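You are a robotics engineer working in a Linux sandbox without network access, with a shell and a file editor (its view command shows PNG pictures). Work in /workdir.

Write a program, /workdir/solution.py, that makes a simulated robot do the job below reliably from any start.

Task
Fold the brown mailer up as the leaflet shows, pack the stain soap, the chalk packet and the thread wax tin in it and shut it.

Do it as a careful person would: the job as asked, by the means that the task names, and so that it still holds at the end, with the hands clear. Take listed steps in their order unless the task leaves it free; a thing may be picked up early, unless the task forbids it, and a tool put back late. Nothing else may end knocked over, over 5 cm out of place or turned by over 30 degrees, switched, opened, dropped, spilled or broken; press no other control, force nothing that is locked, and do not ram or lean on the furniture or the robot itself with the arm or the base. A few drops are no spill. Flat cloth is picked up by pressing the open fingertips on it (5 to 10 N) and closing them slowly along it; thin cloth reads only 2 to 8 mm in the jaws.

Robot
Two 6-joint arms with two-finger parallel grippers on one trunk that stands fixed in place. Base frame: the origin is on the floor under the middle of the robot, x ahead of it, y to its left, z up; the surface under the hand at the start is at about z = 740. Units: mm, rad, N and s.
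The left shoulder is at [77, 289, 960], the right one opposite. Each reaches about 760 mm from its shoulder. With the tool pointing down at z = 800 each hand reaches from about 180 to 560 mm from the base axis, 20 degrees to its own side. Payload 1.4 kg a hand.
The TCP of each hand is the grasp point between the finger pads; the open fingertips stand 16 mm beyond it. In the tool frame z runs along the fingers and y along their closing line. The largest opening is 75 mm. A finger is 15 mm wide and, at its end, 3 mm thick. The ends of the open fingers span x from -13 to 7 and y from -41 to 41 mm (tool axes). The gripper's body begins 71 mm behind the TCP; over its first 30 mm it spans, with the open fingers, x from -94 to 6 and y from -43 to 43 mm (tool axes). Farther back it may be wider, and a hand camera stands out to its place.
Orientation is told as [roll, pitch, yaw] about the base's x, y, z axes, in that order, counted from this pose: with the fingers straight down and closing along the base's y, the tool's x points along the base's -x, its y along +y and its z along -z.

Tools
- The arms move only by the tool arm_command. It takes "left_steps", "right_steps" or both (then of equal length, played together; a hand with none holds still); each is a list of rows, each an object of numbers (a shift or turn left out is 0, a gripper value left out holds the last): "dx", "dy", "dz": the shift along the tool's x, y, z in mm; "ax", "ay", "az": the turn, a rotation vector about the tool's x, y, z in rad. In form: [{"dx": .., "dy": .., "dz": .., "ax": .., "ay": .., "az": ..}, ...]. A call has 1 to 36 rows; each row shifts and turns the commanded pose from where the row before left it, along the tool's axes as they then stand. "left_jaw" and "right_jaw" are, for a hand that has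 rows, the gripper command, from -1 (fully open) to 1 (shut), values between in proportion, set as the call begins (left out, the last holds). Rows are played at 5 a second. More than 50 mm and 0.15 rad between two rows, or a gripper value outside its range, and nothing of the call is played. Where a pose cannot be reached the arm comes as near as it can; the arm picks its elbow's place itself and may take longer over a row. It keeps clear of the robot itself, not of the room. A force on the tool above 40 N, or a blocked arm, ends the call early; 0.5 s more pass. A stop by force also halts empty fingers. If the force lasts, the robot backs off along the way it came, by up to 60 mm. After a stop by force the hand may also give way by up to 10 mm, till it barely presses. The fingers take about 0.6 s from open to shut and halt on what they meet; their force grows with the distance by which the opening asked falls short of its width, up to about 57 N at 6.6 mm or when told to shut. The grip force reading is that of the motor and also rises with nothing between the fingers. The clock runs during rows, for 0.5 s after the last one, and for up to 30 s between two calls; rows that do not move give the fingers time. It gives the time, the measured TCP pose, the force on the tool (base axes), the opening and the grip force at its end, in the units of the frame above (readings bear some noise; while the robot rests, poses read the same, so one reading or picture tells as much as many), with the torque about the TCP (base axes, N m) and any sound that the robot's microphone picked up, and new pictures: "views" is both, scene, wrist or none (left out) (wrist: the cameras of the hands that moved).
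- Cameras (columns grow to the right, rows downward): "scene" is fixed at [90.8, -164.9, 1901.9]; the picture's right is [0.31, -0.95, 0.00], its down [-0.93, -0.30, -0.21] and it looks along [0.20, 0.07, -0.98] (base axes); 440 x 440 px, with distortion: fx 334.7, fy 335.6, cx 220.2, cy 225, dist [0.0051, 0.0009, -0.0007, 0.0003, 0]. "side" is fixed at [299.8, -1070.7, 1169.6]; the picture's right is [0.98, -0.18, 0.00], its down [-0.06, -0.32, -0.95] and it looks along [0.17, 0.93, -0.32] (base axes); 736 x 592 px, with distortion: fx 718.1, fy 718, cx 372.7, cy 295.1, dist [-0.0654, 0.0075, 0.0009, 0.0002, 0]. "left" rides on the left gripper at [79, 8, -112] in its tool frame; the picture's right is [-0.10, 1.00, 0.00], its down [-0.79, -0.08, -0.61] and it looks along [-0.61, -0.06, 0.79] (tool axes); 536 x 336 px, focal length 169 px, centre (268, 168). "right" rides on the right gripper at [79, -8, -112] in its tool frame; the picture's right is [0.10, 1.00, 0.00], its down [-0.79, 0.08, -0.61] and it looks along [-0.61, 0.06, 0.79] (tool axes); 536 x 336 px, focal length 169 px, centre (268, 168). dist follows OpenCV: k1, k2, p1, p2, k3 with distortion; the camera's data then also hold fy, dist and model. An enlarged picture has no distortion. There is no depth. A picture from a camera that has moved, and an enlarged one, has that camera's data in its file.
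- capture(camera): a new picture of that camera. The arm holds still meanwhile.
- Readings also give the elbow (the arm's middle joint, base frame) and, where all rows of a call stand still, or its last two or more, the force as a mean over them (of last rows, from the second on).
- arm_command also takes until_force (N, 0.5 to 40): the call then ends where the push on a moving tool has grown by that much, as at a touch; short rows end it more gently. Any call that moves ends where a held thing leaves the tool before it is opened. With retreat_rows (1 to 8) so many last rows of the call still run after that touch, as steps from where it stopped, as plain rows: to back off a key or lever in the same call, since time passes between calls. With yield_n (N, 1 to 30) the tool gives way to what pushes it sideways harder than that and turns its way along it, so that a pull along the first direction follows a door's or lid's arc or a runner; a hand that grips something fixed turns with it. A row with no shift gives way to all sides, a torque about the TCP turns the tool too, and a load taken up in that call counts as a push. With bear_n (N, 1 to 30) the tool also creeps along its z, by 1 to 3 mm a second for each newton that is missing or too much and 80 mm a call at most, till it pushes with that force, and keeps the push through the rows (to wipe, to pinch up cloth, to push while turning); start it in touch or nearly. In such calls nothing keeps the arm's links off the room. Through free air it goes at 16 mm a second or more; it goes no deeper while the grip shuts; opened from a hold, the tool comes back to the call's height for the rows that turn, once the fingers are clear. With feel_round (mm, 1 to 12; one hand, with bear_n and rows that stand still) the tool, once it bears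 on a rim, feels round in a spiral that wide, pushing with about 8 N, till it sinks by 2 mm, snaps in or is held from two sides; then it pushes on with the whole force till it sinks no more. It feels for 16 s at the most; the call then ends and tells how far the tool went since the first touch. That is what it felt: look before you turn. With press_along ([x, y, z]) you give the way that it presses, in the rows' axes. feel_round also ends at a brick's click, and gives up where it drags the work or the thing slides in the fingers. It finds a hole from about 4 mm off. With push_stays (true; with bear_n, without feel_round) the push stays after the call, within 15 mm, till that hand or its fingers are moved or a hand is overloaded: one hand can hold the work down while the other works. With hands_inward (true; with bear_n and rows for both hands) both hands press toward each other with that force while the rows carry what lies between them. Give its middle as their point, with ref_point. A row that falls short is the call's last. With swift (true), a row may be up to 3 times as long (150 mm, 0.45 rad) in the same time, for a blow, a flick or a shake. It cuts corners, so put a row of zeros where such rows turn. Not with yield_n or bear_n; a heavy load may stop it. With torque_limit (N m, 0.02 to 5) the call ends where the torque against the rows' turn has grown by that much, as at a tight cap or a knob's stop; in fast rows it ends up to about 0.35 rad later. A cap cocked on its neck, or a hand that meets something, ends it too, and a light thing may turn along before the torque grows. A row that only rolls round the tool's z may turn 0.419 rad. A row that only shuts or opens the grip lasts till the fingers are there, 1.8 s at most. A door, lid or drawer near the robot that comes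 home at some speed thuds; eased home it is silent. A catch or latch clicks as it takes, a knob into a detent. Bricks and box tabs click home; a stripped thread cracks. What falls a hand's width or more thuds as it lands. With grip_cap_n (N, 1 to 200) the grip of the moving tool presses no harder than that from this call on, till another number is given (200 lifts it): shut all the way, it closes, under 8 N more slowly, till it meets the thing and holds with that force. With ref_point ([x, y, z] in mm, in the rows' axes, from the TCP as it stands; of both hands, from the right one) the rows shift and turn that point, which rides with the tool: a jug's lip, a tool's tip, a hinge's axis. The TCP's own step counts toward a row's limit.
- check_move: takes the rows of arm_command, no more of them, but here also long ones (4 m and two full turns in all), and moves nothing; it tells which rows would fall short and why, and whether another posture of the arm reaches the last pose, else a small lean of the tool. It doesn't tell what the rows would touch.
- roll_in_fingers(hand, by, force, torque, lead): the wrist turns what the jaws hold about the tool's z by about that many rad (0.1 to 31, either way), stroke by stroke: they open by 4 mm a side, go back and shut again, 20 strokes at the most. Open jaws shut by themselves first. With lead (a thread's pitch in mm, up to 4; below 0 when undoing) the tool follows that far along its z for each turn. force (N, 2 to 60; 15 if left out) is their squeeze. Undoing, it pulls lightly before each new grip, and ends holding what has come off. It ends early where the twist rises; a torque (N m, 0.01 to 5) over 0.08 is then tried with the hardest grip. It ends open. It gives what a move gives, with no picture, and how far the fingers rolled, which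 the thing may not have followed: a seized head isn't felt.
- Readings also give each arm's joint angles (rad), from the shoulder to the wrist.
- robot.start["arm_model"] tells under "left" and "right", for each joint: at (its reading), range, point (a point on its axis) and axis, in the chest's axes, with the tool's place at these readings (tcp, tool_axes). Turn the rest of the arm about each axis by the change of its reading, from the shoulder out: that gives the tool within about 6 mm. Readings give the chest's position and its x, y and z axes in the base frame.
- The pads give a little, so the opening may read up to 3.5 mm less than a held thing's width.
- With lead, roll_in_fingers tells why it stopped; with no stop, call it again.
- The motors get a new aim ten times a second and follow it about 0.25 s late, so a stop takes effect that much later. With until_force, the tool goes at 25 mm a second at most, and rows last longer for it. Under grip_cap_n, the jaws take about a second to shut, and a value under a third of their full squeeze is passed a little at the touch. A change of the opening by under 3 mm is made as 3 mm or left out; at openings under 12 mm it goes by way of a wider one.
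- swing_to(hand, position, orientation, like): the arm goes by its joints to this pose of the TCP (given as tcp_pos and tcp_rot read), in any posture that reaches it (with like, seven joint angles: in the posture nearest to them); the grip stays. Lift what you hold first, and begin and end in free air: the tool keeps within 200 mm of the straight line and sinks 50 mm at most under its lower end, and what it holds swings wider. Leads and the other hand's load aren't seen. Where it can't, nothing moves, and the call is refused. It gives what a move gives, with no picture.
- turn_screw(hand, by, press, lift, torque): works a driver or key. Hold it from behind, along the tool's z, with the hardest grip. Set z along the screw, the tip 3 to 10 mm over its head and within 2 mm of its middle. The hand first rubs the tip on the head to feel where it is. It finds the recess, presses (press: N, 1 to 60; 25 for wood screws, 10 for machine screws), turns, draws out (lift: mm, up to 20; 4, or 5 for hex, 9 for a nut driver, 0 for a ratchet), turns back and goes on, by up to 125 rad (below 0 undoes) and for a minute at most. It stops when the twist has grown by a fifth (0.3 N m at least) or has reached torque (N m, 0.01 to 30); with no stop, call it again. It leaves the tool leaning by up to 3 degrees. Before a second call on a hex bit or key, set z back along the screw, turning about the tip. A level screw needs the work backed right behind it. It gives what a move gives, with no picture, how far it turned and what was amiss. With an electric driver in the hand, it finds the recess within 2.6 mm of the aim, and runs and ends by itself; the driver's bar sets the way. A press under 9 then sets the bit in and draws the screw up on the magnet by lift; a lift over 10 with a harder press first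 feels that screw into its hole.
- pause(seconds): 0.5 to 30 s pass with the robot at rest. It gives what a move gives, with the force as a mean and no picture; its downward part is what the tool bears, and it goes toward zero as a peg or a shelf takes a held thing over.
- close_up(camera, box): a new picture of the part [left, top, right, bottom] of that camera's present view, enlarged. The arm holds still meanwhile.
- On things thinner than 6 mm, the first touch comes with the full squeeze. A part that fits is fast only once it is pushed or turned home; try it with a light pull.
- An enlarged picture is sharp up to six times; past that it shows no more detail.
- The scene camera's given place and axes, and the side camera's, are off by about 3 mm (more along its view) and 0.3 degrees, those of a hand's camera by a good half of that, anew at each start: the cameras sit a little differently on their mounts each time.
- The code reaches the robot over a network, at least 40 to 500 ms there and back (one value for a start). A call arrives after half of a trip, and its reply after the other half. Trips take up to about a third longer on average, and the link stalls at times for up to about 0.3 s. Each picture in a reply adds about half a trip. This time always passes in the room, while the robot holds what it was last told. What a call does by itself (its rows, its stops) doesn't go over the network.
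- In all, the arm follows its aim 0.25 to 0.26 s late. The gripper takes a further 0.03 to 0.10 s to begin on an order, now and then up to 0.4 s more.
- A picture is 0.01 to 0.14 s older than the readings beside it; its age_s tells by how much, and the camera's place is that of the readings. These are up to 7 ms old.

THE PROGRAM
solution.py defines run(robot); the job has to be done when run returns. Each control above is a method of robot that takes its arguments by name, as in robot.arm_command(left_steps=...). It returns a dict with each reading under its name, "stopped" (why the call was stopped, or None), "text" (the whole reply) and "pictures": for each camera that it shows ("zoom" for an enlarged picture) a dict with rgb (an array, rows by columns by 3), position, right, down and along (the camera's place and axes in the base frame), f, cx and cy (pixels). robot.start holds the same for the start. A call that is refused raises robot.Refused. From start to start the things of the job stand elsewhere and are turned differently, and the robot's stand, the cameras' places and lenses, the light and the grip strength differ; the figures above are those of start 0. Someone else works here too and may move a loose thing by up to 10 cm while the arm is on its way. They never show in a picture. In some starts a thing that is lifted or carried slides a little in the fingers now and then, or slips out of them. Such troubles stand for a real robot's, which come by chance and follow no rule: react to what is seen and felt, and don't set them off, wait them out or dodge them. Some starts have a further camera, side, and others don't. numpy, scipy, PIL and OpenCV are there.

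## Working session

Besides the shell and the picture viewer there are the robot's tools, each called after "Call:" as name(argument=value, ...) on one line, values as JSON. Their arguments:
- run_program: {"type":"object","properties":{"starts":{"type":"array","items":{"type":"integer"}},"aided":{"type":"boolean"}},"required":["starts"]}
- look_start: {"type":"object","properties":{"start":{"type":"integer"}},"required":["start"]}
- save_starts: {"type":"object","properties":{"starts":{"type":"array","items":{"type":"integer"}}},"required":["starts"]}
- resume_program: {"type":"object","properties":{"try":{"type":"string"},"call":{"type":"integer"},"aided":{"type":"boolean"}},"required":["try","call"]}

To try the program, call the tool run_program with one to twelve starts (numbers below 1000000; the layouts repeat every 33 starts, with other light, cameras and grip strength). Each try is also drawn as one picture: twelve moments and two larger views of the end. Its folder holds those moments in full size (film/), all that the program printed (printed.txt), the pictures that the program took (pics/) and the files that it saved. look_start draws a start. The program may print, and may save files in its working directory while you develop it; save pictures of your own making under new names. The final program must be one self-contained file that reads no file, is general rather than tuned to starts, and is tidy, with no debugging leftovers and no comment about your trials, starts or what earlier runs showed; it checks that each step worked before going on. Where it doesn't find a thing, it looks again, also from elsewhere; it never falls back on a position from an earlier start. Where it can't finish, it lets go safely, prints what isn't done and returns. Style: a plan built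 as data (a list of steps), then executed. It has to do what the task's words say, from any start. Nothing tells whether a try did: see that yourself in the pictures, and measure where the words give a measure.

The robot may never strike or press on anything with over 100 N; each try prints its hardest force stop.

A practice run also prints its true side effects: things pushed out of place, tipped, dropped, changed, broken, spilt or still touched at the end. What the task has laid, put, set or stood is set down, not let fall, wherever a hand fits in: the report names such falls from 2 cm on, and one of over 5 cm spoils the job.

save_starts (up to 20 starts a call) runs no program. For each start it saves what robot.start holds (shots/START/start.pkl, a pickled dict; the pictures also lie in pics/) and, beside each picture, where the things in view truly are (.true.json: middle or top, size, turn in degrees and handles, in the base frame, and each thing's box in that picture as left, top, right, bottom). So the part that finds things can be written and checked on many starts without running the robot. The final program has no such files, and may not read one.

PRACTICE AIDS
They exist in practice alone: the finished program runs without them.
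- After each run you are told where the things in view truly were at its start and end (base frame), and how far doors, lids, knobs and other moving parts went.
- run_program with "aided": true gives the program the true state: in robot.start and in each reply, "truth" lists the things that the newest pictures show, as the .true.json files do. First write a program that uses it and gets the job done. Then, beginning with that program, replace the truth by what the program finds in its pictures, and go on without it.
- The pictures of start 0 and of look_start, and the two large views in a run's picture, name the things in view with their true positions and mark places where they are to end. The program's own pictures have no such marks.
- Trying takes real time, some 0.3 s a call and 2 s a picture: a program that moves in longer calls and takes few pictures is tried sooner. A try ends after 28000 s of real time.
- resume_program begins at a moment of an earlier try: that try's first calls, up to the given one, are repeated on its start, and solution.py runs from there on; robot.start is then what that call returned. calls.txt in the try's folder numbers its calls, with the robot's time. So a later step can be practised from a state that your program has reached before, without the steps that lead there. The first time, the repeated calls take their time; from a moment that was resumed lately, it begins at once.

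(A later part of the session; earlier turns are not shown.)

```bash
cd /workdir; cat src/10_base.py src/20_mailer.py src/40_arm.py
```

```text
"""Folds a roll-end mailer from its flat blank, packs three things in it and shuts it.

Units are mm, N and degrees; joint angles and rotation vectors are in rad.
"""
import re
from collections import namedtuple
from itertools import product

import cv2
import numpy as np
from scipy.optimize import least_squares

TABLE = 740.0
HANDS = ("left", "right")
CAMERAS = ("scene", *HANDS)
X, Y, Z = np.eye(3)


class Failed(Exception):
    """A step could not be done."""


# ---------------------------------------------------------------- geometry

def vec(*v):
    return np.array(v, float)


def unit(v):
    return np.asarray(v, float) / np.linalg.norm(v)


def rot(v):
    """Rotation matrix of a rotation vector."""
    return cv2.Rodrigues(np.asarray(v, float))[0]


def rotvec(m):
    v = vec(m[2, 1] - m[1, 2], m[0, 2] - m[2, 0], m[1, 0] - m[0, 1]) / 2
    s, c = np.linalg.norm(v), (np.trace(m) - 1) / 2
    if c < -0.99:
        return cv2.Rodrigues(m)[0].ravel()
    return v if s < 1e-9 else v / s * np.arctan2(s, c)


def turn(axis, degrees):
    return rot(np.asarray(axis, float) * np.radians(degrees))


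def wrap(degrees):
    return (degrees + 180) % 360 - 180


class Pose:
    """A rigid placement: position p and rotation r."""

    def __init__(self, p=(0, 0, 0), r=np.eye(3)):
        self.p, self.r = np.array(p, float), np.array(r, float)

    def __mul__(self, other):
        return Pose(self.p + self.r @ other.p, self.r @ other.r)

    def __call__(self, points):
        return np.asarray(points, float) @ self.r.T + self.p

    def inverse(self):
        return Pose(-self.r.T @ self.p, self.r.T)

    def shifted(self, by):
        return Pose(self.p + by, self.r)

    def nudged(self, twist):
        return Pose(self.p + twist[:3], rot(twist[3:]) @ self.r)

    def twist_to(self, other):
        return np.r_[other.p - self.p, rotvec(other.r @ self.r.T)]

    @property
    def yaw(self):
        return azimuth(self.r[:, 0])


def hinge(point, axis, degrees):
    r = turn(axis, degrees)
    return Pose(point - r @ point, r)


def on_table(x, y, yaw):
    return Pose((x, y, TABLE), turn(Z, yaw))


def azimuth(v):
    return np.degrees(np.arctan2(v[1], v[0]))


def spaced(first, last, step):
    """Evenly spaced values from first to last, at most a step apart."""
    return np.linspace(first, last, max(1, int(np.ceil(abs(last - first) / step))) + 1)


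def cuboid(low, high):
    return np.array(list(product(*zip(low, high))), float)


# ---------------------------------------------------------------- the mailer
# Its frame lies on the table under the middle of the floor panel: x runs to
# the right side wall, y to the back wall. Outlines are those of the flat blank.

CARD = 3.0


def _mirrored(outline):
    return [(-x, y) for x, y in outline[::-1]]


def _panels():
    """name -> (parent, point on the crease, axis of folding up, outline)"""
    front = [(0, -119.6), (5.5, -121), (9.7, -125.3), (11, -130.5), (100.2, -130.5), (100.2, -61.5)]
    tuck = [(87.4, 250), (87.4, 291.5), (85.8, 299.6), (80.6, 307), (73.8, 311.4), (65.7, 313)]
    ear = [(100.2, 64.9), (153.5, 64.9), (157.4, 68.7), (157.4, 112.7), (132, 126.5), (100.2, 128.3)]
    panels = {
        "floor": (None, (0, 61.5), -X, [(103.3, -61.5), (103.3, 61.5), (-103.3, 61.5), (-103.3, -61.5)]),
        "front": ("floor", (0, -61.5), -X, front + _mirrored(front[1:])),
        "back": ("floor", (0, 61.5), X, [(100.2, 61.5), (100.2, 130.6), (-100.2, 130.6), (-100.2, 61.5)]),
        "lid": ("back", (0, 130.6), X, [(92.6, 130.6), (92.6, 250), (-92.6, 250), (-92.6, 130.6)]),
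        "tuck": ("lid", (0, 250), X, tuck + _mirrored(tuck)),
    }
    sided = {
        "front ear": ("front", 100, [(x, -y) for x, y in ear[::-1]]),
        "back ear": ("back", 100, ear),
        "wing": ("lid", 92.3, [(92.6, 133.7), (101, 134.8), (111, 138.3), (121, 145), (133, 157),
                               (143, 169.4), (151.9, 183.8), (151.9, 222.4), (92.6, 243.8)]),
        "outer": ("floor", 103.3, [(103.3, -62.8), (172.4, -62.8), (172.4, 62.8), (103.3, 62.8)]),
        "top": ("{} outer", 172.4, [(172.4, -59), (179.2, -58.8), (179.2, 58.8), (172.4, 59)]),
        "inner": ("{} top", 179.2, [(179.2, -58.8), (246, -55.7), (246, -44.3), (249, -42), (249, -22.5),
                                    (246, -20.2), (246, 20.2), (249, 22.5), (249, 42), (246, 44.3),
                                    (246, 55.7), (179.2, 58.8)]),
    }
    for side, sign in (("left", -1), ("right", 1)):
        for name, (parent, x, outline) in sided.items():
            panels[f"{side} {name}"] = (parent.format(side), (sign * x, 0), -sign * Y,
                                        outline if sign > 0 else _mirrored(outline))
    return panels


PANELS = _panels()


def panel_poses(base, angles):
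    """Where each panel's part of the flat blank lies with the creases at these angles. The floor's angle tips it up."""
    poses = {}
    for name, (parent, point, axis, _) in PANELS.items():
        poses[name] = poses.get(parent, base) * hinge(vec(*point, CARD / 2), axis, angles.get(name, 0))
    return poses


def rim_samples(outline, spacing):
    """Points along a counter-clockwise outline, with their outward normals."""
    points, normals = [], []
    for a, b in zip(outline, outline[1:] + outline[:1]):
        a, b = vec(*a, 0), vec(*b, 0)
        length = np.linalg.norm(b - a)
        if length > 6:
            n = max(1, int(length / spacing))
            along = (b - a) / length
            points += [a + along * (1.5 + (length - 3) * (i + 0.5) / n) for i in range(n)]
            normals += [np.cross(along, Z)] * n
    return np.array(points).reshape(-1, 3), np.array(normals).reshape(-1, 3)


def _blank_rim():
    polygons = [np.array(p[3], np.float32) for p in PANELS.values()]
    samples = [rim_samples(p[3], 4) for p in PANELS.values()]
    points, normals = (np.concatenate(s) for s in zip(*samples))
    free = [all(cv2.pointPolygonTest(g, tuple(p[:2]), False) < 0 for g in polygons)
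            for p in points + 5 * normals]
    return points[free] + CARD * Z, normals[free]


BLANK_RIM = _blank_rim()


def apart(a, b):
    """How far the blank's rim shifts at most between two poses."""
    return np.abs(a(BLANK_RIM[0]) - b(BLANK_RIM[0])).max()


# ---------------------------------------------------------------- the arms

TIP = Pose((0, 0, 16))
DOWN = np.diag([-1.0, 1.0, -1.0])
JOINTS = [0, 1, 3, 4, 5, 6]


class Arm:
    """One arm's kinematics, its calibration and what it was last told.

    Poses are those of the point between the fingertips.
    """

    PLAY = np.radians([0.23, 0.07, 0.03, 0.05, 0.09, 0.07])
    SAG = np.radians([0, 0.04, 0.05, 0.6, 1.05, 0])
    STIFFNESS = vec(80, 80, 80, 10, 10, 10)
    BIAS = np.radians([0, -0.4, -0.1, -0.2, 0, 0])
    # joint zeros, base shift, base tilt, camera shift, camera turn, extra sag
    SPREAD = np.r_[0.02, 0.02, 0.02, 0.04, 0.04, 0.04, 12, 8, 5, 0.01, 0.025, [1.7] * 3, [0.004] * 3, 0.001, 0.005]

    def __init__(self, name, start):
        self.name = name
        model = start["arm_model"][name]
        self.zero = np.array(model["at"])[JOINTS]
        self.low, self.high = np.array(model["range"])[JOINTS].T
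        chest = Pose(start["chest position"], np.array(start["chest axes"]).T)
        self.points = chest(np.array(model["point"])[JOINTS])
        self.axes = np.array([unit(chest.r @ a) for a in np.array(model["axis"])[JOINTS]])
        u, _, v = np.linalg.svd(np.array(model["tool_axes"]).T)
        self.home = chest * Pose(model["tcp"], u @ v) * TIP
        self.errors = np.zeros(len(self.SPREAD))
        self.sightings = []
        self.read(start)
        self.mount = self.nominal(self.q).inverse() * View(start["pictures"][name]).pose
        self.stand()

    def stand(self):
        """Take the arm as it stands for what it is told."""
        self.aim, self.sent = self.q.copy(), self.q.copy()
        self.way, self.trim, self.push = np.zeros((3, 6))
        self.goal = self.pose()

    def read(self, reply):
        self.q = np.array(reply[self.name + "_joint angles"])[JOINTS]
        self.width = reply[self.name + "_grip_width"]
        self.force = np.array(reply[self.name + "_wrist_force"])

    def chain(self, q):
        """The tip's pose, and the joints' points and axes."""
        p, r, points, axes = np.zeros(3), np.eye(3), [], []
        for point, axis, angle in zip(self.points, self.axes, q - self.zero):
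            o, a = p + r @ point, r @ axis
            step = rot(a * angle)
            p, r = o + step @ (p - o), step @ r
            points.append(o)
            axes.append(a)
        return Pose(p, r) * self.home, np.array(points), np.array(axes)

    def nominal(self, q):
        return self.chain(q)[0]

    def weight(self, q):
        """The torque of the arm's own weight on each joint."""
        tip, points, axes = self.chain(q)
        masses = np.array([(points[1] + points[2]) / 2, (points[2] + points[3]) / 2, points[4], tip((-40, 0, -126))])
        carried = np.array([[0, 0, 0, 0], [1.2, 1, 0.7, 0.8], [0, 1, 0.7, 0.8], [0, 0, 0.7, 0.8],
                            [0, 0, 0, 0.8], [0, 0, 0, 0.8]])
        levers = carried @ masses - carried.sum(1)[:, None] * points
        return -0.00981 * (levers[:, 1] * axes[:, 0] - levers[:, 0] * axes[:, 1])

    def true(self, q, play=0, errors=None, weight=None):
        """Where the tip really is at these readings."""
        e = self.errors if errors is None else errors
        weight = self.weight(q) if weight is None else weight
        sag = (self.SAG + vec(0, e[17], 0, e[18], 0, 0)) * weight
        tip = self.nominal(q + e[:6] + sag - self.PLAY * play)
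        tilt = rot(vec(e[9], e[10], 0))
        return Pose(self.points[0] + e[6:9] + tilt @ (tip.p - self.points[0]), tilt @ tip.r)

    def play(self):
        return np.clip((self.sent - self.q) / vec(0.004, 0.01, 0.01, 0.01, 0.01, 0.01), -1, 1)

    def strain(self):
        """The torque that each joint surely puts on the world, beyond its friction."""
        lag, drag = self.sent - self.q - self.BIAS, self.drag(self.q)
        return self.STIFFNESS * (lag - np.clip(lag, -drag, drag))

    def pose(self):
        return self.true(self.q, self.play(), weight=self.weight(self.q) - self.strain())

    def torques(self, q, push):
        return self.jacobian(q).T @ push / 1000

    def bearable(self, q, push):
        """As much of a push as leaves no joint so far behind its command that the arm counts as blocked."""
        return push / max(1, (np.abs(self.torques(q, push)) / self.STIFFNESS + self.drag(q)).max() / 0.155)

    def lens(self, errors=None):
        e = self.errors if errors is None else errors
        return self.mount.nudged(e[11:17])

    def jacobian(self, q):
        tip, points, axes = self.chain(q)
        return np.vstack([np.cross(axes, tip.p - points).T, axes.T])

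    def solve(self, pose, q, push=np.zeros(6), margin=0.07):
        """The readings near q at which the tip is at this pose, or None."""
        for _ in range(25):
            miss = self.true(q, weight=self.weight(q) - self.torques(q, push)).twist_to(pose)
            if np.abs(miss[:3]).max() < 0.05 and np.abs(miss[3:]).max() < 3e-4:
                return q if (q > self.low + margin).all() and (q < self.high - margin).all() and q[2] > 0.35 else None
            step = np.linalg.lstsq(self.jacobian(q), miss, rcond=None)[0]
            q = q + step * min(1, 0.4 / np.abs(step).max())
        return None

    def slack(self, pose):
        """How many degrees the joints stay off their limits at this pose; below zero where the hand cannot go."""
        q = self.solve(pose, self.zero)
        x, _, z = pose([(87, 0, -136), (-44, 0, -100), (-44, 0, -212)]).T
        if q is None or (np.hypot(np.maximum(x - 135, 0), np.maximum(np.abs(z - 900) - 25, 0)) < (50, 75, 65)).any():
            return -1
        return np.degrees(min((q - self.low).min(), (self.high - q).min(), q[2] - 0.25))

    def drag(self, q):
        """By how much each joint trails its command for friction."""
        return np.radians([0.25, np.clip(0.175 * self.weight(q)[1] - 0.3, 0.5, 2), 0.9, 0.8, 0.85, 0.85])

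    def command(self):
        """The joint command that brings the arm to rest at its aim."""
        spring = self.torques(self.aim, self.push) / self.STIFFNESS
        return self.aim + self.drag(self.aim) * self.way + self.trim + self.BIAS + spring

    def learn(self, lens, information):
        """Refit the calibration with one more measured pose of the hand's camera."""
        spread = 0.3 * np.linalg.inv(information) + np.diag(np.repeat((0.5, 0.0015), 3) ** 2)
        self.sightings.append((self.q, self.play(), self.weight(self.q), lens,
                               np.linalg.cholesky(np.linalg.inv(spread)).T))

        def misses(scaled):
            e = scaled * self.SPREAD
            return np.concatenate([scaled] + [w @ (self.true(q, play, e, weight) * self.lens(e)).twist_to(seen)
                                              for q, play, weight, seen, w in self.sightings])

        fit = least_squares(misses, self.errors / self.SPREAD, loss="soft_l1", f_scale=2, max_nfev=12)
        self.errors = fit.x * self.SPREAD
        self.goal = self.true(self.aim)


def between(start, waypoints, step, angle):
    """Poses from start through the waypoints, at most step mm and angle rad apart."""
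    poses = []
    for goal in waypoints:
        twist = start.twist_to(goal)
        n = max(1, int(np.ceil(max(np.linalg.norm(twist[:3]) / step, np.linalg.norm(twist[3:]) / angle) - 1e-6)))
        poses += [start.nudged(twist * (i + 1) / n) for i in range(n)]
        start = goal
    return poses


class Waypoint(namedtuple("Waypoint", "pose wrench")):
    """A pose of the fingertips, and the force and torque (N mm) that they are to put on the world there."""

    def __new__(cls, pose, force=(0, 0, 0), torque=(0, 0, 0)):
        return super().__new__(cls, pose, np.r_[force, torque].astype(float))

    def shifted(self, by):
        return Waypoint(self.pose.shifted(by))


class Body:
    """Moves the two arms and takes pictures."""

    def __init__(self, robot):
        self.robot = robot
        self.arms = {h: Arm(h, robot.start) for h in HANDS}
        self.lenses = {camera: View(robot.start["pictures"][camera]) for camera in CAMERAS}
        self.overhead = self.lenses["scene"].pose
        self.clicks = 0

    def call(self, control, **arguments):
        reply = getattr(self.robot, control)(**arguments)
        self.clicks += str(reply.get("heard")).count("click")
        return reply

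    def play(self, commands, jaws=None, rest=0, **options):
        """Send joint commands, one list for each hand that moves, as rows."""
        n = max(len(c) for c in commands.values()) + rest
        commands = {h: c + c[-1:] * (n - len(c)) for h, c in commands.items()}
        tracks = {h: [self.arms[h].nominal(q) * TIP.inverse() for q in [self.arms[h].sent] + c] for h, c in commands.items()}
        rows, sources, passed = {h: [] for h in commands}, [], {h: [self.arms[h].sent] for h in commands}
        for i in range(n):
            parts = max(len(between(t[i], [t[i + 1]], 48, 0.145)) for t in tracks.values())
            sources += [i] * parts
            for h, t in tracks.items():
                poses = [t[i].nudged(t[i].twist_to(t[i + 1]) * k / parts) for k in range(parts + 1)]
                passed[h] += list(np.linspace(passed[h][-1], commands[h][i], parts + 1)[1:])
                for a, b in zip(poses, poses[1:]):
                    step = a.inverse() * b
                    rows[h].append(dict(zip(("dx", "dy", "dz", "ax", "ay", "az"),
                                            np.r_[step.p, rotvec(step.r)].tolist())))
        grips = {h + "_jaw": float(np.clip(1 - opening / 37.5, -1, 1)) for h, opening in (jaws or {}).items()}
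        for i in range(0, len(sources), 36):
            reply = self.call("arm_command", **{h + "_steps": r[i:i + 36] for h, r in rows.items()}, **grips, **options)
            for arm in self.arms.values():
                arm.read(reply)
            let_go = re.search(r"row (\d+).*held thing left", reply["stopped"] or "")
            short = re.search(r"(left|right) hand out of reach.*?row (\d+).*?short by ([\d.]+)", reply["text"])
            if let_go:
                told, done = {h: [arm.sent] for h, arm in self.arms.items()}, sources[min(i + int(let_go[1]), len(sources)) - 1]
                for arm in self.arms.values():
                    arm.sent = arm.q.copy()
                return self.play({**told, **{h: c[done:] for h, c in commands.items()}}, jaws, 1, **options)
            if reply["stopped"]:
                for arm in self.arms.values():
                    arm.stand()
                raise Failed(f"an arm was {reply['stopped'].split(';')[0]}")
            if short:
                row = i + int(short[2])
                for h in commands:
                    length = np.linalg.norm([rows[h][row - 1][axis] for axis in ("dx", "dy", "dz")])
                    missing = min(1, float(short[3]) / (length + 0.1)) * (h == short[1])
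                    self.arms[h].stand()
                    self.arms[h].sent = passed[h][row] + missing * (passed[h][row - 1] - passed[h][row])
                raise Failed(f"the {short[1]} hand has come to the end of its reach")
        for h, c in commands.items():
            self.arms[h].sent = c[-1]

    def drive(self, plans, **options):
        """Play each hand's list of (joint angles, pose, wrench)."""
        commands = {h: [] for h in plans}
        for h, plan in plans.items():
            arm = self.arms[h]
            for q, arm.goal, arm.push in plan:
                arm.way = np.clip(arm.way + (q - arm.aim) / 0.004, -1, 1)
                arm.trim = arm.trim * np.exp(-np.abs(q - arm.aim).max() / 0.9)
                arm.aim = q
                commands[h].append(arm.command())
        self.play(commands, **options)

    def travel(self, ways, **options):
        """Take each hand by its joints through poses in free air."""
        plans = {}
        for h, waypoints in ways.items():
            arm, plans[h] = self.arms[h], []
            q = arm.aim
            for goal, _ in waypoints:
                end = arm.solve(goal, arm.zero)
                if end is None:
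                    raise Failed(f"the {h} hand cannot reach {goal.p.round()}")
                n = int(np.abs(end - q).max() / 0.1) + 1
                plans[h] += [(q + (end - q) * t, goal, np.zeros(6)) for t in np.arange(1, n + 1) / n]
                q = end
        self.drive(plans, **options)

    def move(self, ways, step=25, **options):
        """Take each hand straight from waypoint to waypoint."""
        plans = {}
        for h, waypoints in ways.items():
            arm, plans[h] = self.arms[h], []
            q, pose, push = arm.aim, arm.goal, arm.push
            for goal, force in waypoints:
                twist = pose.twist_to(goal)
                n = int(np.ceil(max(np.linalg.norm(twist[:3]) / step, np.linalg.norm(twist[3:]) / 0.1,
                                    np.linalg.norm((force - push)[:3]) / 3, 1e-3)))
                for t in np.arange(1, n + 1) / n:
                    wrench = arm.bearable(q, push + (force - push) * t)
                    q = arm.solve(pose.nudged(twist * t), q, wrench)
                    if q is None:
                        raise Failed(f"the {h} hand cannot reach {goal.p.round()}")
                    plans[h].append((q, pose.nudged(twist * t), wrench))
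                pose, push = goal, force
        self.drive(plans, **options)

    def follow(self, hand, waypoints, step=10, gain=0.7, most=3, **options):
        """Take a hand through its waypoints, making up at each for what it missed, with at most so many newtons."""
        arm = self.arms[hand]
        for waypoint in waypoints:
            self.move({hand: [waypoint]}, step, **options)
            lag = np.linalg.solve(arm.jacobian(arm.q), arm.pose().twist_to(arm.goal))
            limit = most * vec(0.5, 0.5, 0.4, 0.25, 0.2, 0.06) / arm.STIFFNESS + arm.drag(arm.aim)
            arm.trim = np.clip(arm.trim + gain * lag, -limit, limit)

    def grip(self, hand, opening, rest=3, **options):
        self.play({hand: [self.arms[hand].sent]}, {hand: opening}, rest, **options)

    def camera(self, name):
        return self.overhead if name == "scene" else self.arms[name].pose() * self.arms[name].lens()

    def view(self, camera, points=None):
        """A new picture: the whole of it, or an enlarged part that holds these points."""
        if points is None:
            reply, name = self.call("capture", camera=camera), camera
        else:
            whole = self.lenses[camera]
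            uv, size = whole.project(points, self.camera(camera)), vec(*whole.rgb.shape[1::-1])
            low, high = np.clip(uv.min(0), 0, size), np.clip(uv.max(0), 0, size)
            half = np.maximum((high - low) / 2, size / 12)
            middle = np.clip((low + high) / 2, half, size - half)
            box = np.r_[middle - half, middle + half].astype(int).tolist()
            reply, name = self.call("close_up", camera=camera, box=box), "zoom"
        return View(reply["pictures"][name], self.camera(camera))
```

```bash
cd /workdir; cat build.py exp/t1.py exp/all.py tools/dry.py /tmp/d1.py lg.sh sm.sh; ls exp tools
```

```text
#!/usr/bin/env python3
"""build.py EXPERIMENT [CHECKPOINT.pkl]: assemble a development solution.py; build.py final: the program itself"""
import sys,glob,base64,zlib,pickle
src=''.join(open(f).read() for f in sorted(glob.glob('src/[1-9]*.py')))
state=None
if len(sys.argv)>2:
    raw=open(sys.argv[2],'rb').read(); state=base64.b64encode(zlib.compress(raw)).decode()
    print('try',sys.argv[2].split('/')[-2],'call',pickle.loads(raw)[0])
out=src if sys.argv[1]=='final' else src+open('exp/dev.py').read()+f'\nSTATE={state!r}\nSOURCE={src!r}\n'+open(f'exp/{sys.argv[1]}.py').read()
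compile(out,'solution.py','exec'); open('solution.py','w').write(out)
L=line('face(a, 1.6, 0.5)')
def experiment(work,nxt):
    global TRACE,STOP
    STOP=True
    TRACE=lambda f,l,n: 3 if l==L else 0
    steps(work,'crease_back','fold_back')
def experiment(work,nxt):
    steps(work,nxt)
"""dry(work, action, *args): run an action on a make-believe robot that goes where it is aimed; tells the least joint slack and clipped pushes"""
import sys; sys.path.insert(0,'/workdir/tools')
from ck import *
import copy
class Fake:
    class Refused(Exception): pass
    def pause(s,**k): pass
def dry(work,action,*args,verbose=False,width=None):
    body=work.body; body.robot=Fake(); body.clicks=0; notes={}
    def drive(plans,jaws=None,**k):
        f=sys._getframe(1)
        while f.f_code.co_name in ('drive','move','follow','travel','grip'): f=f.f_back
        for h,plan in plans.items():
            a=body.arms[h]
            for q,a.goal,a.push in plan:
                sl=np.degrees(np.minimum(q-a.low,a.high-q)); key=(f.f_code.co_name,f.f_lineno,h[0])
                load=(np.abs(a.torques(q,a.push))/a.STIFFNESS+a.drag(q)).max()
                old=notes.get(key,(999,0,0,0))
                notes[key]=(min(old[0],sl.min()),old[1] if old[0]<sl.min() else sl.argmin(),max(old[2],load),max(old[3],np.linalg.norm(a.push[:3])))
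                a.aim=a.q=a.sent=q
        play({},jaws)
    def play(commands,jaws=None,*a,**k):
        for h,o in (jaws or {}).items(): body.arms[h].width=max(o,width or 3)
        body.clicks+=1
    body.drive=drive; body.play=play; work.look=lambda *a:None; work.catch_=work.catch
    work.catch=lambda *a,**k: work.catch_(*a,**k) or True
    err=None
    try: action(work,*args)
    except Failed as e:
        import traceback; err=f'{e} @{[f.lineno for f in traceback.extract_tb(e.__traceback__)][1:3]}'
    del work.catch
    if verbose:
        for k,v in notes.items(): print('  ',k,'slack %.0f (j%d) load %.3f push %.1f'%v)
    k=min(notes,key=lambda k:notes[k][0]) if notes else None
    return err or '%.0f(j%d %s:%d)'%(*notes[k][:2],k[2],k[1])
import sys; sys.path.insert(0,'/workdir/tools')
from dry import *
for i,b in enumerate(((365,-30,-24),(365,65,-32),(365,65,-24),(405,-30,-32),(405,65,-28))):
    w=ck('/workdir/runs/091_start5/ck_fold_front.pkl'); w.box=on_table(*b)
    print(b,*[dry(w,f,verbose=i==0) for f in (crease_back,crease_front,fold_front,fold_back)])
#!/bin/bash
# lg.sh [run]: the newest log, shortened
cd /workdir; R=${1:-$(ls -dt runs/*/ | head -1)}; echo $R; sed -E -e 's/\| box/|/' -e 's/tilt 0 //' -e 's/ felt.*w / w /' -e 's/the commanded pose is now the measured one//' -e 's/ [LR][fb]e=(89|9[01])( |\([0-9]*\) )/ /g;s/ [LR][fb]e=(89|9[01]) / /g' -e 's/ [LR](outer|top|inner)=(8[6-9]|9[0-4])(\([0-9]*\))?//g' -e '/stopped in row [0-9]* \(.* hand\): the held thing left the tool; .\]/{/heard/!d}' ${NOITEM:+-e 's/ soap\(.*//'} $R/log.txt | cut -c1-${W:-190} | tail -${N:-100}
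#!/bin/bash
# sm.sh PREFIX : troubles and last state of each try of a run
cd /workdir; for R in runs/${1:-$(ls -t runs | head -1 | cut -c1-3)}_*/; do echo "== $R $(grep -c . $R/log.txt) lines; $(tail -1 $R/printed.txt | cut -c1-60)"; N=999 ./lg.sh $R | grep -E "TROUBLE|GAVE|Error|END|force" | sed -e 's/<run_path>.Failed: //' | cut -c1-170; NOITEM=1 N=400 ./lg.sh $R | grep -E "^\[" | tail -1; done
exp:
all.py
dev.py
fed.py
t1.py
t2.py
trac.py

tools:
ck.py
col.pkl
dry.py
fit.py
fitcol.py
fitcol2.py
geo.py
leaf.py
looks.py
maps.py
o1.py
o2.py
o3.py
o4.py
o5.py
o6.py
o7.py
o8.py
off.py
spheres.pkl
sub.py
t1.py
t_items.py
t_table.py
watch.py
```

```bash
cd /workdir; cat exp/dev.py; cat src/60_items.py; cat src/32_shape.py
```

```text
# ---- development harness
import pickle, base64, zlib, traceback, time as _time
np.set_printoptions(precision=1, suppress=True, linewidth=220)
_SNAP=[0]; TAG=['']
def log(*a):
    open('log.txt','a').write(' '.join(f'{x:.1f}' if isinstance(x,(float,np.floating)) else str(x) for x in a)+'\n')
class Counted:
    def __init__(s,robot,n=0): s._r=robot; s.n=n; s.start=robot.start; s.Refused=robot.Refused; s.last=robot.start; s.pic=robot.start; s.T={}
    def __getattr__(s,name):
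        f=getattr(s._r,name)
        def g(**kw):
            r=f(**kw); s.n+=1; s.last=r
            if 'time' in r: s.lastmove=r
            if r.get('pictures'): s.pic=r; s.T.update(things(r))
            extra=[f'{k}: {v}' for k,v in r.items() if not any(w in k for w in ('stops so far','tcp','force','torque','grip_','joint','elbow','chest','time','text','stopped','truth','pictures','taken'))]
            if r.get('stopped'): extra.append(r['stopped'])
            if extra and name!='check_move': log('   note',s.n,extra)
            return r
        return g
SHORT=lambda n:n.replace("brown mailer ","").replace('left ','L').replace('right ','R').replace(' wall','').replace('wall ','').replace('lid wing','wing').replace('front ear','fe').replace('back ear','be').replace(' flap','')
ORDER='floor front back Lfe Rfe Lbe Rbe Louter Ltop Linner Router Rtop Rinner lid Lwing Rwing tuck'.split()
LONG={SHORT(n):n for n in PANELS}
def angles_of(T):
    A={SHORT(n):t['now'] for n,t in T.items() if 'now' in t}
    m=T.get('brown mailer')
    if m: A['floor']=m['tilt']
    if m and m['tilt']<3:
        P={SHORT(n):t for n,t in T.items()}; frame=on_table(*m['centre'][:2],m['yaw'])
        for wall,k in (('back',1),('front',-1)):
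            for e,sx in (('L',-1),('R',1)):
                n=e+wall[0]+'e'
                if wall not in A and n in P:
                    c=frame.inverse()(P[n]['centre']); G=np.arange(0,170,2.)
                    A[wall]=G[np.argmin([np.linalg.norm((panel_poses(Pose(),{wall:g,LONG[n]:A[n]})[LONG[n]]((sx*128.7,k*96.6,1.5))-c)[1:]) for g in G])]
    return A
def snap(tag,rgb):
    cv2.imwrite(f's{_SNAP[0]:03d}_{tag.replace(" ","_")}.jpg',rgb[:,:,::-1]); _SNAP[0]+=1
def report(work,tag,T):
    A=angles_of(T); m=T.get('brown mailer'); out=''
    if m:
        out='box %.0f %.0f %.0f tilt %d'%(*m['centre'][:2],m['yaw'],m['tilt'])
        if work.box: out+=' err %.1f %.1f %.1f'%(*((work.box*work.panel('floor')).p[:2]-m['centre'][:2]),wrap(work.box.yaw-m['yaw']))
    items=[]
    for it in ITEMS:
        if it.name in T and work.box and np.abs(work.box.inverse()(T[it.name]['centre'])[:2]).max()<130:
            t=T[it.name]; fr=on_table(*m['centre'][:2],m['yaw']) if m else work.box
            items.append('%s(%.0f %.0f %.0f y%.0f t%d)'%(it.name.split()[-1],*fr.inverse()(t['centre']),wrap(t['yaw']-fr.yaw),t['tilt']))
    log(f'[{work.body.robot.n}] {tag}:',' '.join(f'{k}={A[k]:.0f}'+(f'({work.shape[LONG[k]]:.0f})' if abs(A[k]-work.shape[LONG[k]])>3.5 else '') for k in ORDER if k in A and (abs(A[k])>1.5 or work.shape[LONG[k]])),'|',out,*items)
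    return A
def things(r): return {t['name']:t for t in r.get('truth',[])}
def side_picture(work,tag,point=None,size=460):
    b=work.body
    if 'side' not in work.sidecam: return {}
    v=View(work.sidecam['side']);m=work.box((0,20,70)) if point is None else point;u=v.project(m);k=size/2*v.focal[0]/v.pose.inverse()(m)[2]
    H,W=v.rgb.shape[:2];k=min(k,H/1.6-1);u=np.clip(u,[k,k*.8],[W-k,H-k*.8])
    r=b.robot.close_up(camera='side',box=[int(u[0]-k),int(u[1]-k*.8),int(u[0]+k),int(u[1]+k*.8)])
    snap(tag,r['pictures']['zoom']['rgb']); return things(r)
def truth(work,tag='',side=True,scene=True):
    T={}
    if scene or 'side' not in work.sidecam: v=work.body.view('scene',work.box(cuboid((-230,-120,0),(230,200,0)))); T=things(work.body.robot.pic); snap(tag,v.rgb)
    if side: T.update(side_picture(work,tag))
    return report(work,tag,T)
def keep(work,tag,views,T,before=None):
    pickle.dump(dict(tag=tag,views=[dict(png=cv2.imencode('.png',v.rgb)[1],focal=v.focal,centre=v.centre,dist=v.dist,p=v.pose.p,r=v.pose.r) for v in views],before=before,box=work.box and (work.box.p,work.box.yaw),shape=dict(work.shape),truth=T,angles={LONG[k]:v for k,v in angles_of(T).items()}),open(f'look_{work.body.robot.n:04d}.pkl','wb'))
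def where(work,*hands,tag=''):
    for h in hands:
        a=work.arms[h];p=a.pose()
        log('   ',tag,h[0],'tip',work.box.inverse()(p.p),'miss',work.box.r.T@(p.p-a.goal.p),'read',-work.box.r.T@a.force,'felt','w',a.width)
_look=Work.look
def strip(views,h=330): return np.hstack([cv2.resize(v.rgb,(v.rgb.shape[1]*h//v.rgb.shape[0],h),interpolation=cv2.INTER_AREA) for v in views])
def look(self,*loose,**k):
    r=self.body.robot; r.T={}; before=(self.box.p,self.box.yaw,dict(self.shape),loose); self.views=[]
    try: return _look(self,*loose,**k)
    finally:
        if self.views:
            T=r.T; snap(TAG[0],strip(self.views))
            if SIDE and self.shape['front']: T.update(side_picture(self,TAG[0]))
            keep(self,TAG[0],self.views,T,before); A=report(self,TAG[0],T)
            if FEED: self.shape.update({LONG[k]:v for k,v in A.items() if LONG[k] in loose})
Work.look=look
FEED=False
_find=find_item
def find_item(view,item,*a,**k):
    p=_find(view,item,*a,**k); r=WORK[0].body.robot; t=things(r.pic).get(item.name); cam=list(r.pic['pictures'])[0]
    log(f'    [{r.n}] {cam} {item.name}:',None if p is None else '%.0f %.0f %.0f'%(*p.p[:2],p.yaw),'' if not t else 'true %.0f %.0f %.0f y%.0f t%d'%(*t['centre'],t['yaw'],t['tilt']))
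    if cam in HANDS: keep(WORK[0],'wrist '+item.name,[view],things(r.pic))
    return p
WORK=[None]
def enc(o):
    if isinstance(o,Item): return ('@item',o.name)
    if isinstance(o,Counted): return None
    if isinstance(o,list) and o and isinstance(o[0],View): return []
    if isinstance(o,TableMap): return ('@obj','TableMap',dict(cell=o.cell,low=o.low))
    if isinstance(o,(Work,Body,Arm,Pose,View,Table)): return ('@obj',type(o).__name__,enc(o.__dict__))
    if isinstance(o,dict): return {enc(k):enc(v) for k,v in o.items()}
    if isinstance(o,(list,tuple)): return type(o)(enc(v) for v in o)
    if isinstance(o,np.ndarray) and o.ndim==3 and o.size>1e5: return ('@zeros',o.shape,str(o.dtype))
    if isinstance(o,np.ndarray) and o.size>5e4: return ('@half',np.minimum(o,255).astype(np.uint8))
    return o
def dec(o):
    if isinstance(o,tuple) and o and isinstance(o[0],str) and o[0][:1]=='@':
        if o[0]=='@obj': c=globals()[o[1]];x=c.__new__(c);x.__dict__.update(dec(o[2]));return x
        if o[0]=='@zeros': return np.zeros(o[1],o[2])
        if o[0]=='@half': return o[1].astype(float)
        if o[0]=='@item': return next(i for i in ITEMS if i.name==o[1])
    if isinstance(o,dict): return {dec(k):dec(v) for k,v in o.items()}
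    if isinstance(o,(list,tuple)): return type(o)(dec(v) for v in o)
    return o
def checkpoint(work,name,nxt):
    pickle.dump((work.body.robot.n,nxt,enc(work)),open(f'ck_{name}.pkl','wb'))
def short_name(entry): return entry[1].__name__+''.join('_'+(a.name.split()[-1] if isinstance(a,Item) else a[0] if isinstance(a,str) else str(len(a))) for a in entry[2])
def steps(work,first,last=None,retry=True):
    names=[short_name(e) for e in PLAN]
    a=names.index(first) if first else 0; b=names.index(last)+1 if last else len(PLAN)
    for i in range(a,b):
        TAG[0]=names[i]; checkpoint(work,names[i],names[i])
        if retry:
            if not attempt(work,PLAN[i]): log('GAVE UP at',names[i]); return False
        else: PLAN[i][1](work,*PLAN[i][2])
    checkpoint(work,names[b] if b<len(PLAN) else 'end',names[b] if b<len(PLAN) else None)
    log('END calls',work.body.robot.n); return True
_let_go=Work.let_go
def let_go(self):
    log(f'[{self.body.robot.n}] TROUBLE in',TAG[0],':',traceback.format_exc().strip().split('\n')[-1],'@',[f'{f.name}:{f.lineno}' for f in traceback.extract_tb(sys.exc_info()[2])][1:])
    if self.box: where(self,*HANDS); truth(self,'trouble')
    if STOP is True or STOP and TAG[0].startswith(STOP): raise SystemExit
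    _let_go(self)
Work.let_go=let_go
import sys
SIDE=False; STOP=False
def run(robot):
    nxt=None
    if STATE:
        n,nxt,e=pickle.loads(zlib.decompress(base64.b64decode(STATE))); work=dec(e); work.body.robot=Counted(robot,n); work.arms=work.body.arms
        work.body.__dict__.setdefault('clicks',0); work.__dict__.setdefault('latched',{h for h in HANDS if work.shape[h+' outer']>80})
    else:
        work=Work(Counted(robot)); work.sidecam={k:v for k,v in robot.start['pictures'].items() if k=='side'}
    WORK[0]=work
    try: experiment(work,nxt)
    except SystemExit: pass
    except Exception:
        log(traceback.format_exc())
        if work.box: where(work,*HANDS); truth(work,'crash')
TRACE=None
_play=Body.play
def play(self,commands,*a,**k):
    _play(self,commands,*a,**k)
    w=WORK[0]; f=sys._getframe(1)
    while f.f_code.co_name in ('play','drive','move','follow','travel','grip'): f=f.f_back
    if TRACE and w.box and sys._getframe(1).f_code.co_name!='play':
        mode=TRACE(f.f_code.co_name,f.f_lineno,self.robot.n)
        if mode: where(w,*commands,tag=f'{self.robot.n} {f.f_code.co_name}:{f.f_lineno}')
        if mode and mode>1: truth(w,f'{f.f_code.co_name}{f.f_lineno}',side=mode>2,scene=mode!=3)
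        if mode==5:
            for h in commands: snap('wrist',self.view(h).rgb)
Body.play=play
def line(text,nth=0):
    return [i+1 for i,l in enumerate(SOURCE.split('\n')) if text in l][nth]


# ---- handling the things

GRASP_HEIGHT = 7


def spot_item(work, item):
    """Where a thing lies; if that is not known, look for it with all cameras, and with the hands moved about."""
    for sight, camera in product((WATCH, ASIDE, (330, 330, 980, 0, 15, 0)), CAMERAS):
        if work.places.get(item):
            return work.places[item]
        work.park(sight)
        work.places[item] = find_item(work.body.view(camera), item, work.table.low, work.table.high, tolerance=16)
    raise Failed(f"the {item.name} is not to be seen")


def glance(work, hand, item, near):
    """Look for a thing near a pose through a hand's camera."""
    work.places[item] = find_item(work.body.view(hand), item, near.p[:2] - 160, near.p[:2] + 160, tolerance=16)
    return work.places[item]


def neighbours(work, item):
    return [(i, pose) for i, pose in work.places.items() if pose and i != item]


def hand_for(pose):
    return "left" if pose.p[1] > 0 else "right"


def hover(grasp):
    return Waypoint(grasp.shifted(45 * Z - 55 * grasp.r[:, 2]))


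def plan_grasp(work, item, pose, packing):
    """The grasp across a thing's width: at its packing lean, or at any lean and a little askew. None if there is none."""
    if packing and pose.p[0] < 270:
        return None
    hand = hand_for(pose)
    arm, outward = work.arms[hand], azimuth(from_shoulder(hand, pose.p))
    if item.length == item.width:
        choices = [(abs(off) / 3, outward + off, 0) for off in (0, 30, -30, 60, -60)]
    else:
        quarters = (0, 90, 180, 270) if item.length < 60 else (0, 180)
        choices = [(abs(wrap(pose.yaw + quarter - outward)) / 10 + abs(skew), pose.yaw + quarter + skew, skew)
                   for quarter, skew in product(quarters, (0,) if packing else (0, 10, -10, 18, -18))]
    leans = [item.lean] if packing else [item.lean, -15, 0, 10, 20, 30, 41]
    for _, yaw, _, lean in sorted((cost + abs(lean - item.lean) / 8, yaw, skew, lean)
                                  for (cost, yaw, skew), lean in product(choices, leans)):
        grasp = Pose(pose.p + GRASP_HEIGHT * Z, facing(yaw, lean, yaw))
        fingers = grasp([(x, y, 0) for x in (-12, 6) for y in (-44, 44)])
        if all(gap_to(i, p, fingers).min() > 3 for i, p in neighbours(work, item)) \
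                and min(arm.slack(grasp), arm.slack(hover(grasp).pose)) > 8:
            return grasp
    return None


def pick(work, item, packing):
    """Take a thing after a last look through the hand's camera.

    Returns the hand and its pose in the thing's frame, or None if the thing does not lie as it was thought to.
    """
    hand, planned = hand_for(work.places[item]), plan_grasp(work, item, work.places[item], packing)
    work.park(hands=[other(hand)])
    work.body.travel({hand: [hover(planned)]}, jaws={hand: 75}, rest=1)
    pose = glance(work, hand, item, planned)
    grasp = pose and plan_grasp(work, item, pose, packing)
    if not grasp or np.linalg.norm(planned.twist_to(grasp) / np.repeat((25, 0.6), 3)) > 1:
        return None
    work.body.follow(hand, [Waypoint(grasp.shifted(up * Z - back * grasp.r[:, 2]))
                            for up, back in ((35, 20), (28, 5), (18, 0), (8, 0), (0, 0))])
    work.body.grip(hand, 0, rest=6, grip_cap_n=25)
    check_held(work, hand, item)
    return hand, Pose(GRASP_HEIGHT * Z, turn(Z, 90 - azimuth(grasp.r[:, 1])) @ grasp.r)


def check_held(work, hand, item):
    if not item.width - 6 < work.arms[hand].width < item.width + 20:
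        work.places[item] = None
        raise Failed(f"the {item.name} is not between the fingers")


def carry(work, hand, item, waypoints, step=25):
    for waypoint in waypoints:
        work.body.move({hand: [waypoint]}, step)
        check_held(work, hand, item)


def drag(work, item, swept):
    """Draw a thing that is too far off for a grasp towards the shoulder, with the fingertips on its top."""
    pose = work.places[item]
    hand = hand_for(pose)
    out = vec(*unit(from_shoulder(hand, pose.p)), 0)
    start = pose.p + item.height * Z - 8 * out
    way = pose.p - np.outer(range(0, 121, 20), out)
    for neighbour in [i for i, p in neighbours(work, item) if gap_to(i, p, way).min() < 55]:
        set_aside(work, neighbour, np.r_[swept, way + 25 * np.cross(out, Z), way - 25 * np.cross(out, Z)])
    lean = np.clip((np.linalg.norm(from_shoulder(hand, start)) - 400) / 5, 20, 58)
    r = turn(np.cross(out, Z), lean) @ facing(azimuth(out) - 90 * side(hand))
    work.body.travel({hand: [Waypoint(Pose(start + 30 * Z - 60 * r[:, 2], r))]}, jaws={hand: 0})
    work.body.follow(hand, [Waypoint(Pose(start + h * Z - b * r[:, 2], r)) for h, b in ((20, 20), (12, 5), (6, 0))])
    work.body.move({hand: [Waypoint(Pose(start, r), -5 * Z), Waypoint(Pose(start - 120 * out, r), -5 * Z - 3 * out)]}, 8)
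    work.withdraw(hand, 60)
    work.places[item] = None


def swept_points(work):
    """Points of the table that the mailer will pass over or stand on."""
    first, second = raising_place(work.table), working_place(work.table)
    poses = plan_slide(work.table, work.box, first)[::2] + slide_path(first, second, second.yaw - first.yaw)[::2]
    fingers = [first([(40, -160, 0), (-10, 350, 0)]), second([(-300, -10, 0), (300, -10, 0)])]
    return np.concatenate(fingers + [pose(np.r_[BLANK_RIM[0][::5], PRESS_SPOTS[::4]]) for pose in poses + [first, second]])


def waiting_place(work, item, hand, grip, swept):
    """A free place for a thing, where the hand that holds it can put it down and later take it for packing."""
    spots = np.array([(x, -side(hand) * y, TABLE) for x, y in product(range(290, 620, 15), range(290, 560, 15))])
    gaps = [np.linalg.norm(spots[:, None] - swept, axis=-1).min(1) - 75, work.table.room(spots) - 130,
            work.table.inset(spots) - 50, spots[:, 0] - work.table.low[0] - 85]
    gaps += [np.linalg.norm(spots - pose.p, axis=1) - 105 for _, pose in neighbours(work, item)]
    merit = np.minimum(np.min(gaps, 0), 15) - np.abs(np.linalg.norm(from_shoulder(hand, spots), axis=1) - 350) / 30 \
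        - np.linalg.norm(spots - work.places[item].p, axis=1) / 60
    for spot, askew in product(spots[np.argsort(-merit)[:60]], (0, 35, 60)):
        pose = on_table(*spot[:2], azimuth(from_shoulder(hand, spot)) + askew * side(hand))
        if work.arms[hand].slack(pose * grip) > 10 and plan_grasp(work, item, pose.shifted(-15 * X), True):
            return pose
    raise Failed(f"there is no free place for the {item.name}")


def set_aside(work, item, swept):
    """See to it that a thing lies clear of the swept points, where it can be taken for packing."""
    gap = 35
    for _ in range(7):
        pose = spot_item(work, item)
        if gap_to(item, pose, swept).min() > gap and plan_grasp(work, item, pose, True):
            return
        if plan_grasp(work, item, pose, False) is None:
            drag(work, item, swept)
        elif taken := pick(work, item, False):
            hand, grip = taken
            place = waiting_place(work, item, hand, grip, swept)
            down, held = Waypoint(place * grip), work.arms[hand].goal
            carry(work, hand, item, [Waypoint(held.shifted(24 * Z - 8 * held.r[:, 2])), down.shifted(28 * Z)])
            carry(work, hand, item, [down.shifted(6 * Z), Waypoint(down.pose, -3 * Z)], 6)
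            work.withdraw(hand, 70, 75)
            glance(work, hand, item, place)
            gap = 10
    raise Failed(f"the {item.name} does not get to a free place")


def clear_table(work):
    places = {item: spot_item(work, item) for item in ITEMS}
    swept = swept_points(work)
    for item in sorted(ITEMS, key=lambda i: np.linalg.norm(from_shoulder(hand_for(places[i]), places[i].p))):
        set_aside(work, item, swept)
    work.look()


def pack(work, item):
    """Set a thing on the mailer's floor; next to a side wall it goes down on its inner edge first."""
    for _ in range(4):
        set_aside(work, item, work.box(cuboid((-100, -60, 0), (100, 60, 0))))
        if taken := pick(work, item, True):
            break
    else:
        raise Failed(f"the {item.name} is not where a hand can take it")
    hand, grip = taken
    s, held = side(hand), work.arms[hand].goal
    flat = Pose((*item.spot, CARD), turn(Z, 90))
    down = Waypoint(work.box * hinge(flat.p + np.sign(item.roll) * item.width / 2 * X, Y, item.roll) * flat * grip)
    beside = Waypoint(work.box * Pose((215 * s, -45, 95), flat.r) * grip)
    above = Waypoint(work.box * Pose((item.spot[0], min(item.spot[1], -15), 95), flat.r) * grip)
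    carry(work, hand, item, [Waypoint(held.shifted(24 * Z)), beside, above, down.shifted(80 * Z)])
    work.body.follow(hand, [down.shifted(h * Z) for h in (65, 50, 36, 26, 14, 5)])
    check_held(work, hand, item)
    work.body.move({hand: [Waypoint(down.pose, -3 * Z)]}, 3, rest=1)
    work.body.move({hand: [down]})
    work.body.grip(hand, work.arms[hand].width + 11, grip_cap_n=200)
    work.body.move({hand: [down.shifted(25 * Z), down.shifted(90 * Z), above, beside]}, 15)
    work.places[item] = None
    work.look()


class Witness:
    """Judges how well a shape of the mailer explains one picture: by card and cloth, and by the panels' edges."""

    FLAT = np.zeros((500, 520), np.int8) - 1
    for number, panel in enumerate(PANELS.values()):
        cv2.fillPoly(FLAT, [np.round(np.array(panel[3]) + (260, 160)).astype(np.int32)], number)
    OWNER = np.concatenate([np.full(len(points[::2]), i) for i, (points, _) in enumerate(RIMS.values())])
    POINTS, NORMALS = (np.concatenate([rim[k][::2] for rim in RIMS.values()]) for k in (0, 1))

    def __init__(self, view, box, slack=3):
        self.view = view
        pixel = view.pose.inverse()(box.p + 50 * Z)[2] / view.focal[0]
        cloth = is_cloth(view.smooth)
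        table = cv2.morphologyEx(cloth.astype(np.uint8), cv2.MORPH_OPEN, np.ones((5, 5)))
        if table.any():
            cv2.fillConvexPoly(table, cv2.convexHull(cv2.findNonZero(table)), 1)
        self.region = (table * is_card(view.smooth) - 1.0 * cloth).astype(np.float32) * pixel ** 2
        light = np.log(cv2.GaussianBlur(view.smooth[..., 0], (0, 0), 0.5 / pixel) + 30)
        dx, dy = (cv2.Sobel(light, cv2.CV_32F, *order, scale=1 / 8 / pixel) for order in ((1, 0), (0, 1)))
        self.edges = []
        for angle in np.arange(12) * np.pi / 12:
            across, lengthwise = (np.abs(dx * np.cos(a) + dy * np.sin(a)) for a in (angle, angle + np.pi / 2))
            strength = np.clip((across - 0.5 * lengthwise) / 0.06, 0, 1).astype(np.float32)
            wide = cv2.dilate(strength, np.ones((int(slack / pixel) // 2 * 2 + 1,) * 2))
            self.edges.append(cv2.GaussianBlur(wide, (0, 0), slack / pixel / 2))
        self.edges = np.array(self.edges)

    def score(self, poses):
        view = self.view
        p, r = np.array([pose.p for pose in poses.values()]), np.array([pose.r for pose in poses.values()])
        points = np.einsum("nij,nj->ni", r[self.OWNER], self.POINTS + CARD / 2 * Z) + p[self.OWNER]
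        tangents = np.einsum("nij,nj->ni", r[self.OWNER], np.cross(self.NORMALS, Z))
        eye = (view.pose.p - p)[:, None] @ r
        rays = (points - view.pose.p) @ r
        t = (CARD / 2 - eye[..., 2]) / (rays[..., 2] + 1e-9)
        cells = np.clip(eye[..., :2] + t[..., None] * rays[..., :2] + (260, 160), 0, (519, 499)).astype(int)
        hidden = ((self.FLAT[cells[..., 1], cells[..., 0]] == np.arange(len(p))[:, None]) & (t > 0) & (t < 0.994)).any(0)
        uv = view.project(points)
        seen = view.inside(uv) & ~hidden
        du, dv = (view.project(points + tangents) - uv)[seen].T
        across = np.round(np.arctan2(du, -dv) * 12 / np.pi).astype(int) % 12
        edges = self.edges[across, *np.round(uv[seen]).astype(int).T[::-1]]
        return (edges - 0.45).sum() + self.region[silhouette(view, poses) > 0].sum() / 150


def merit(witnesses, box, angles, expected):
    """How well a pose and a shape explain the pictures; of equally good shapes, the one nearest to the expected wins."""
    poses = panel_poses(box, angles)
    return sum(w.score(poses) for w in witnesses) - sum(min(abs(angles[n] - expected[n]), 40) for n in PANELS) / 12


def possible(angles, name):
    """Whether a crease can stand at its angle: only what is lifted off the table can bend backwards."""
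    parent = PANELS[name][0]
    lifted = name in ("lid", "tuck") or "ear" in name and angles[parent] > 45
    return (-36 if lifted else -3) <= angles[name] <= 120 and angles["floor"] <= max(angles["back"], 0) + 3


def fit_creases(witnesses, box, angles, expected, loose):
    """The angles of the loose creases that best explain the pictures."""
    turns = [{"floor": 1, "back": 1}] * ("floor" in loose) + [{name: 1} for name in loose]
    turns += [{PANELS[name][0]: 1, name: -1} for name in loose if PANELS[name][0] in loose]
    for steps in (np.arange(-120, 121, 5), np.arange(-15, 16, 2.5), np.arange(-3, 4)):
        for turning in turns:
            trials = [{**angles, **{n: angles[n] + step * sign for n, sign in turning.items()}} for step in steps]
            angles = max((t for t in trials if all(possible(t, n) for n in turning)),
                         key=lambda t: merit(witnesses, box, t, expected), default=angles)
    return angles


def fit_shape(views, boxes, expected, loose):
    """The mailer's pose and shape, from the best of several first guesses at its pose. The overhead view comes first."""
    witnesses, fits = [Witness(view, boxes[0]) for view in views], []
    for box in boxes:
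        angles = expected
        for _ in range(3):
            angles, before = fit_creases(witnesses, box, angles, expected, loose), box
            box = fit_mailer(views[0], before, angles, loose)
            if apart(box, before) < 2:
                break
        fits.append((box, angles))
    return max(fits, key=lambda fit: merit(witnesses, *fit, expected))
```

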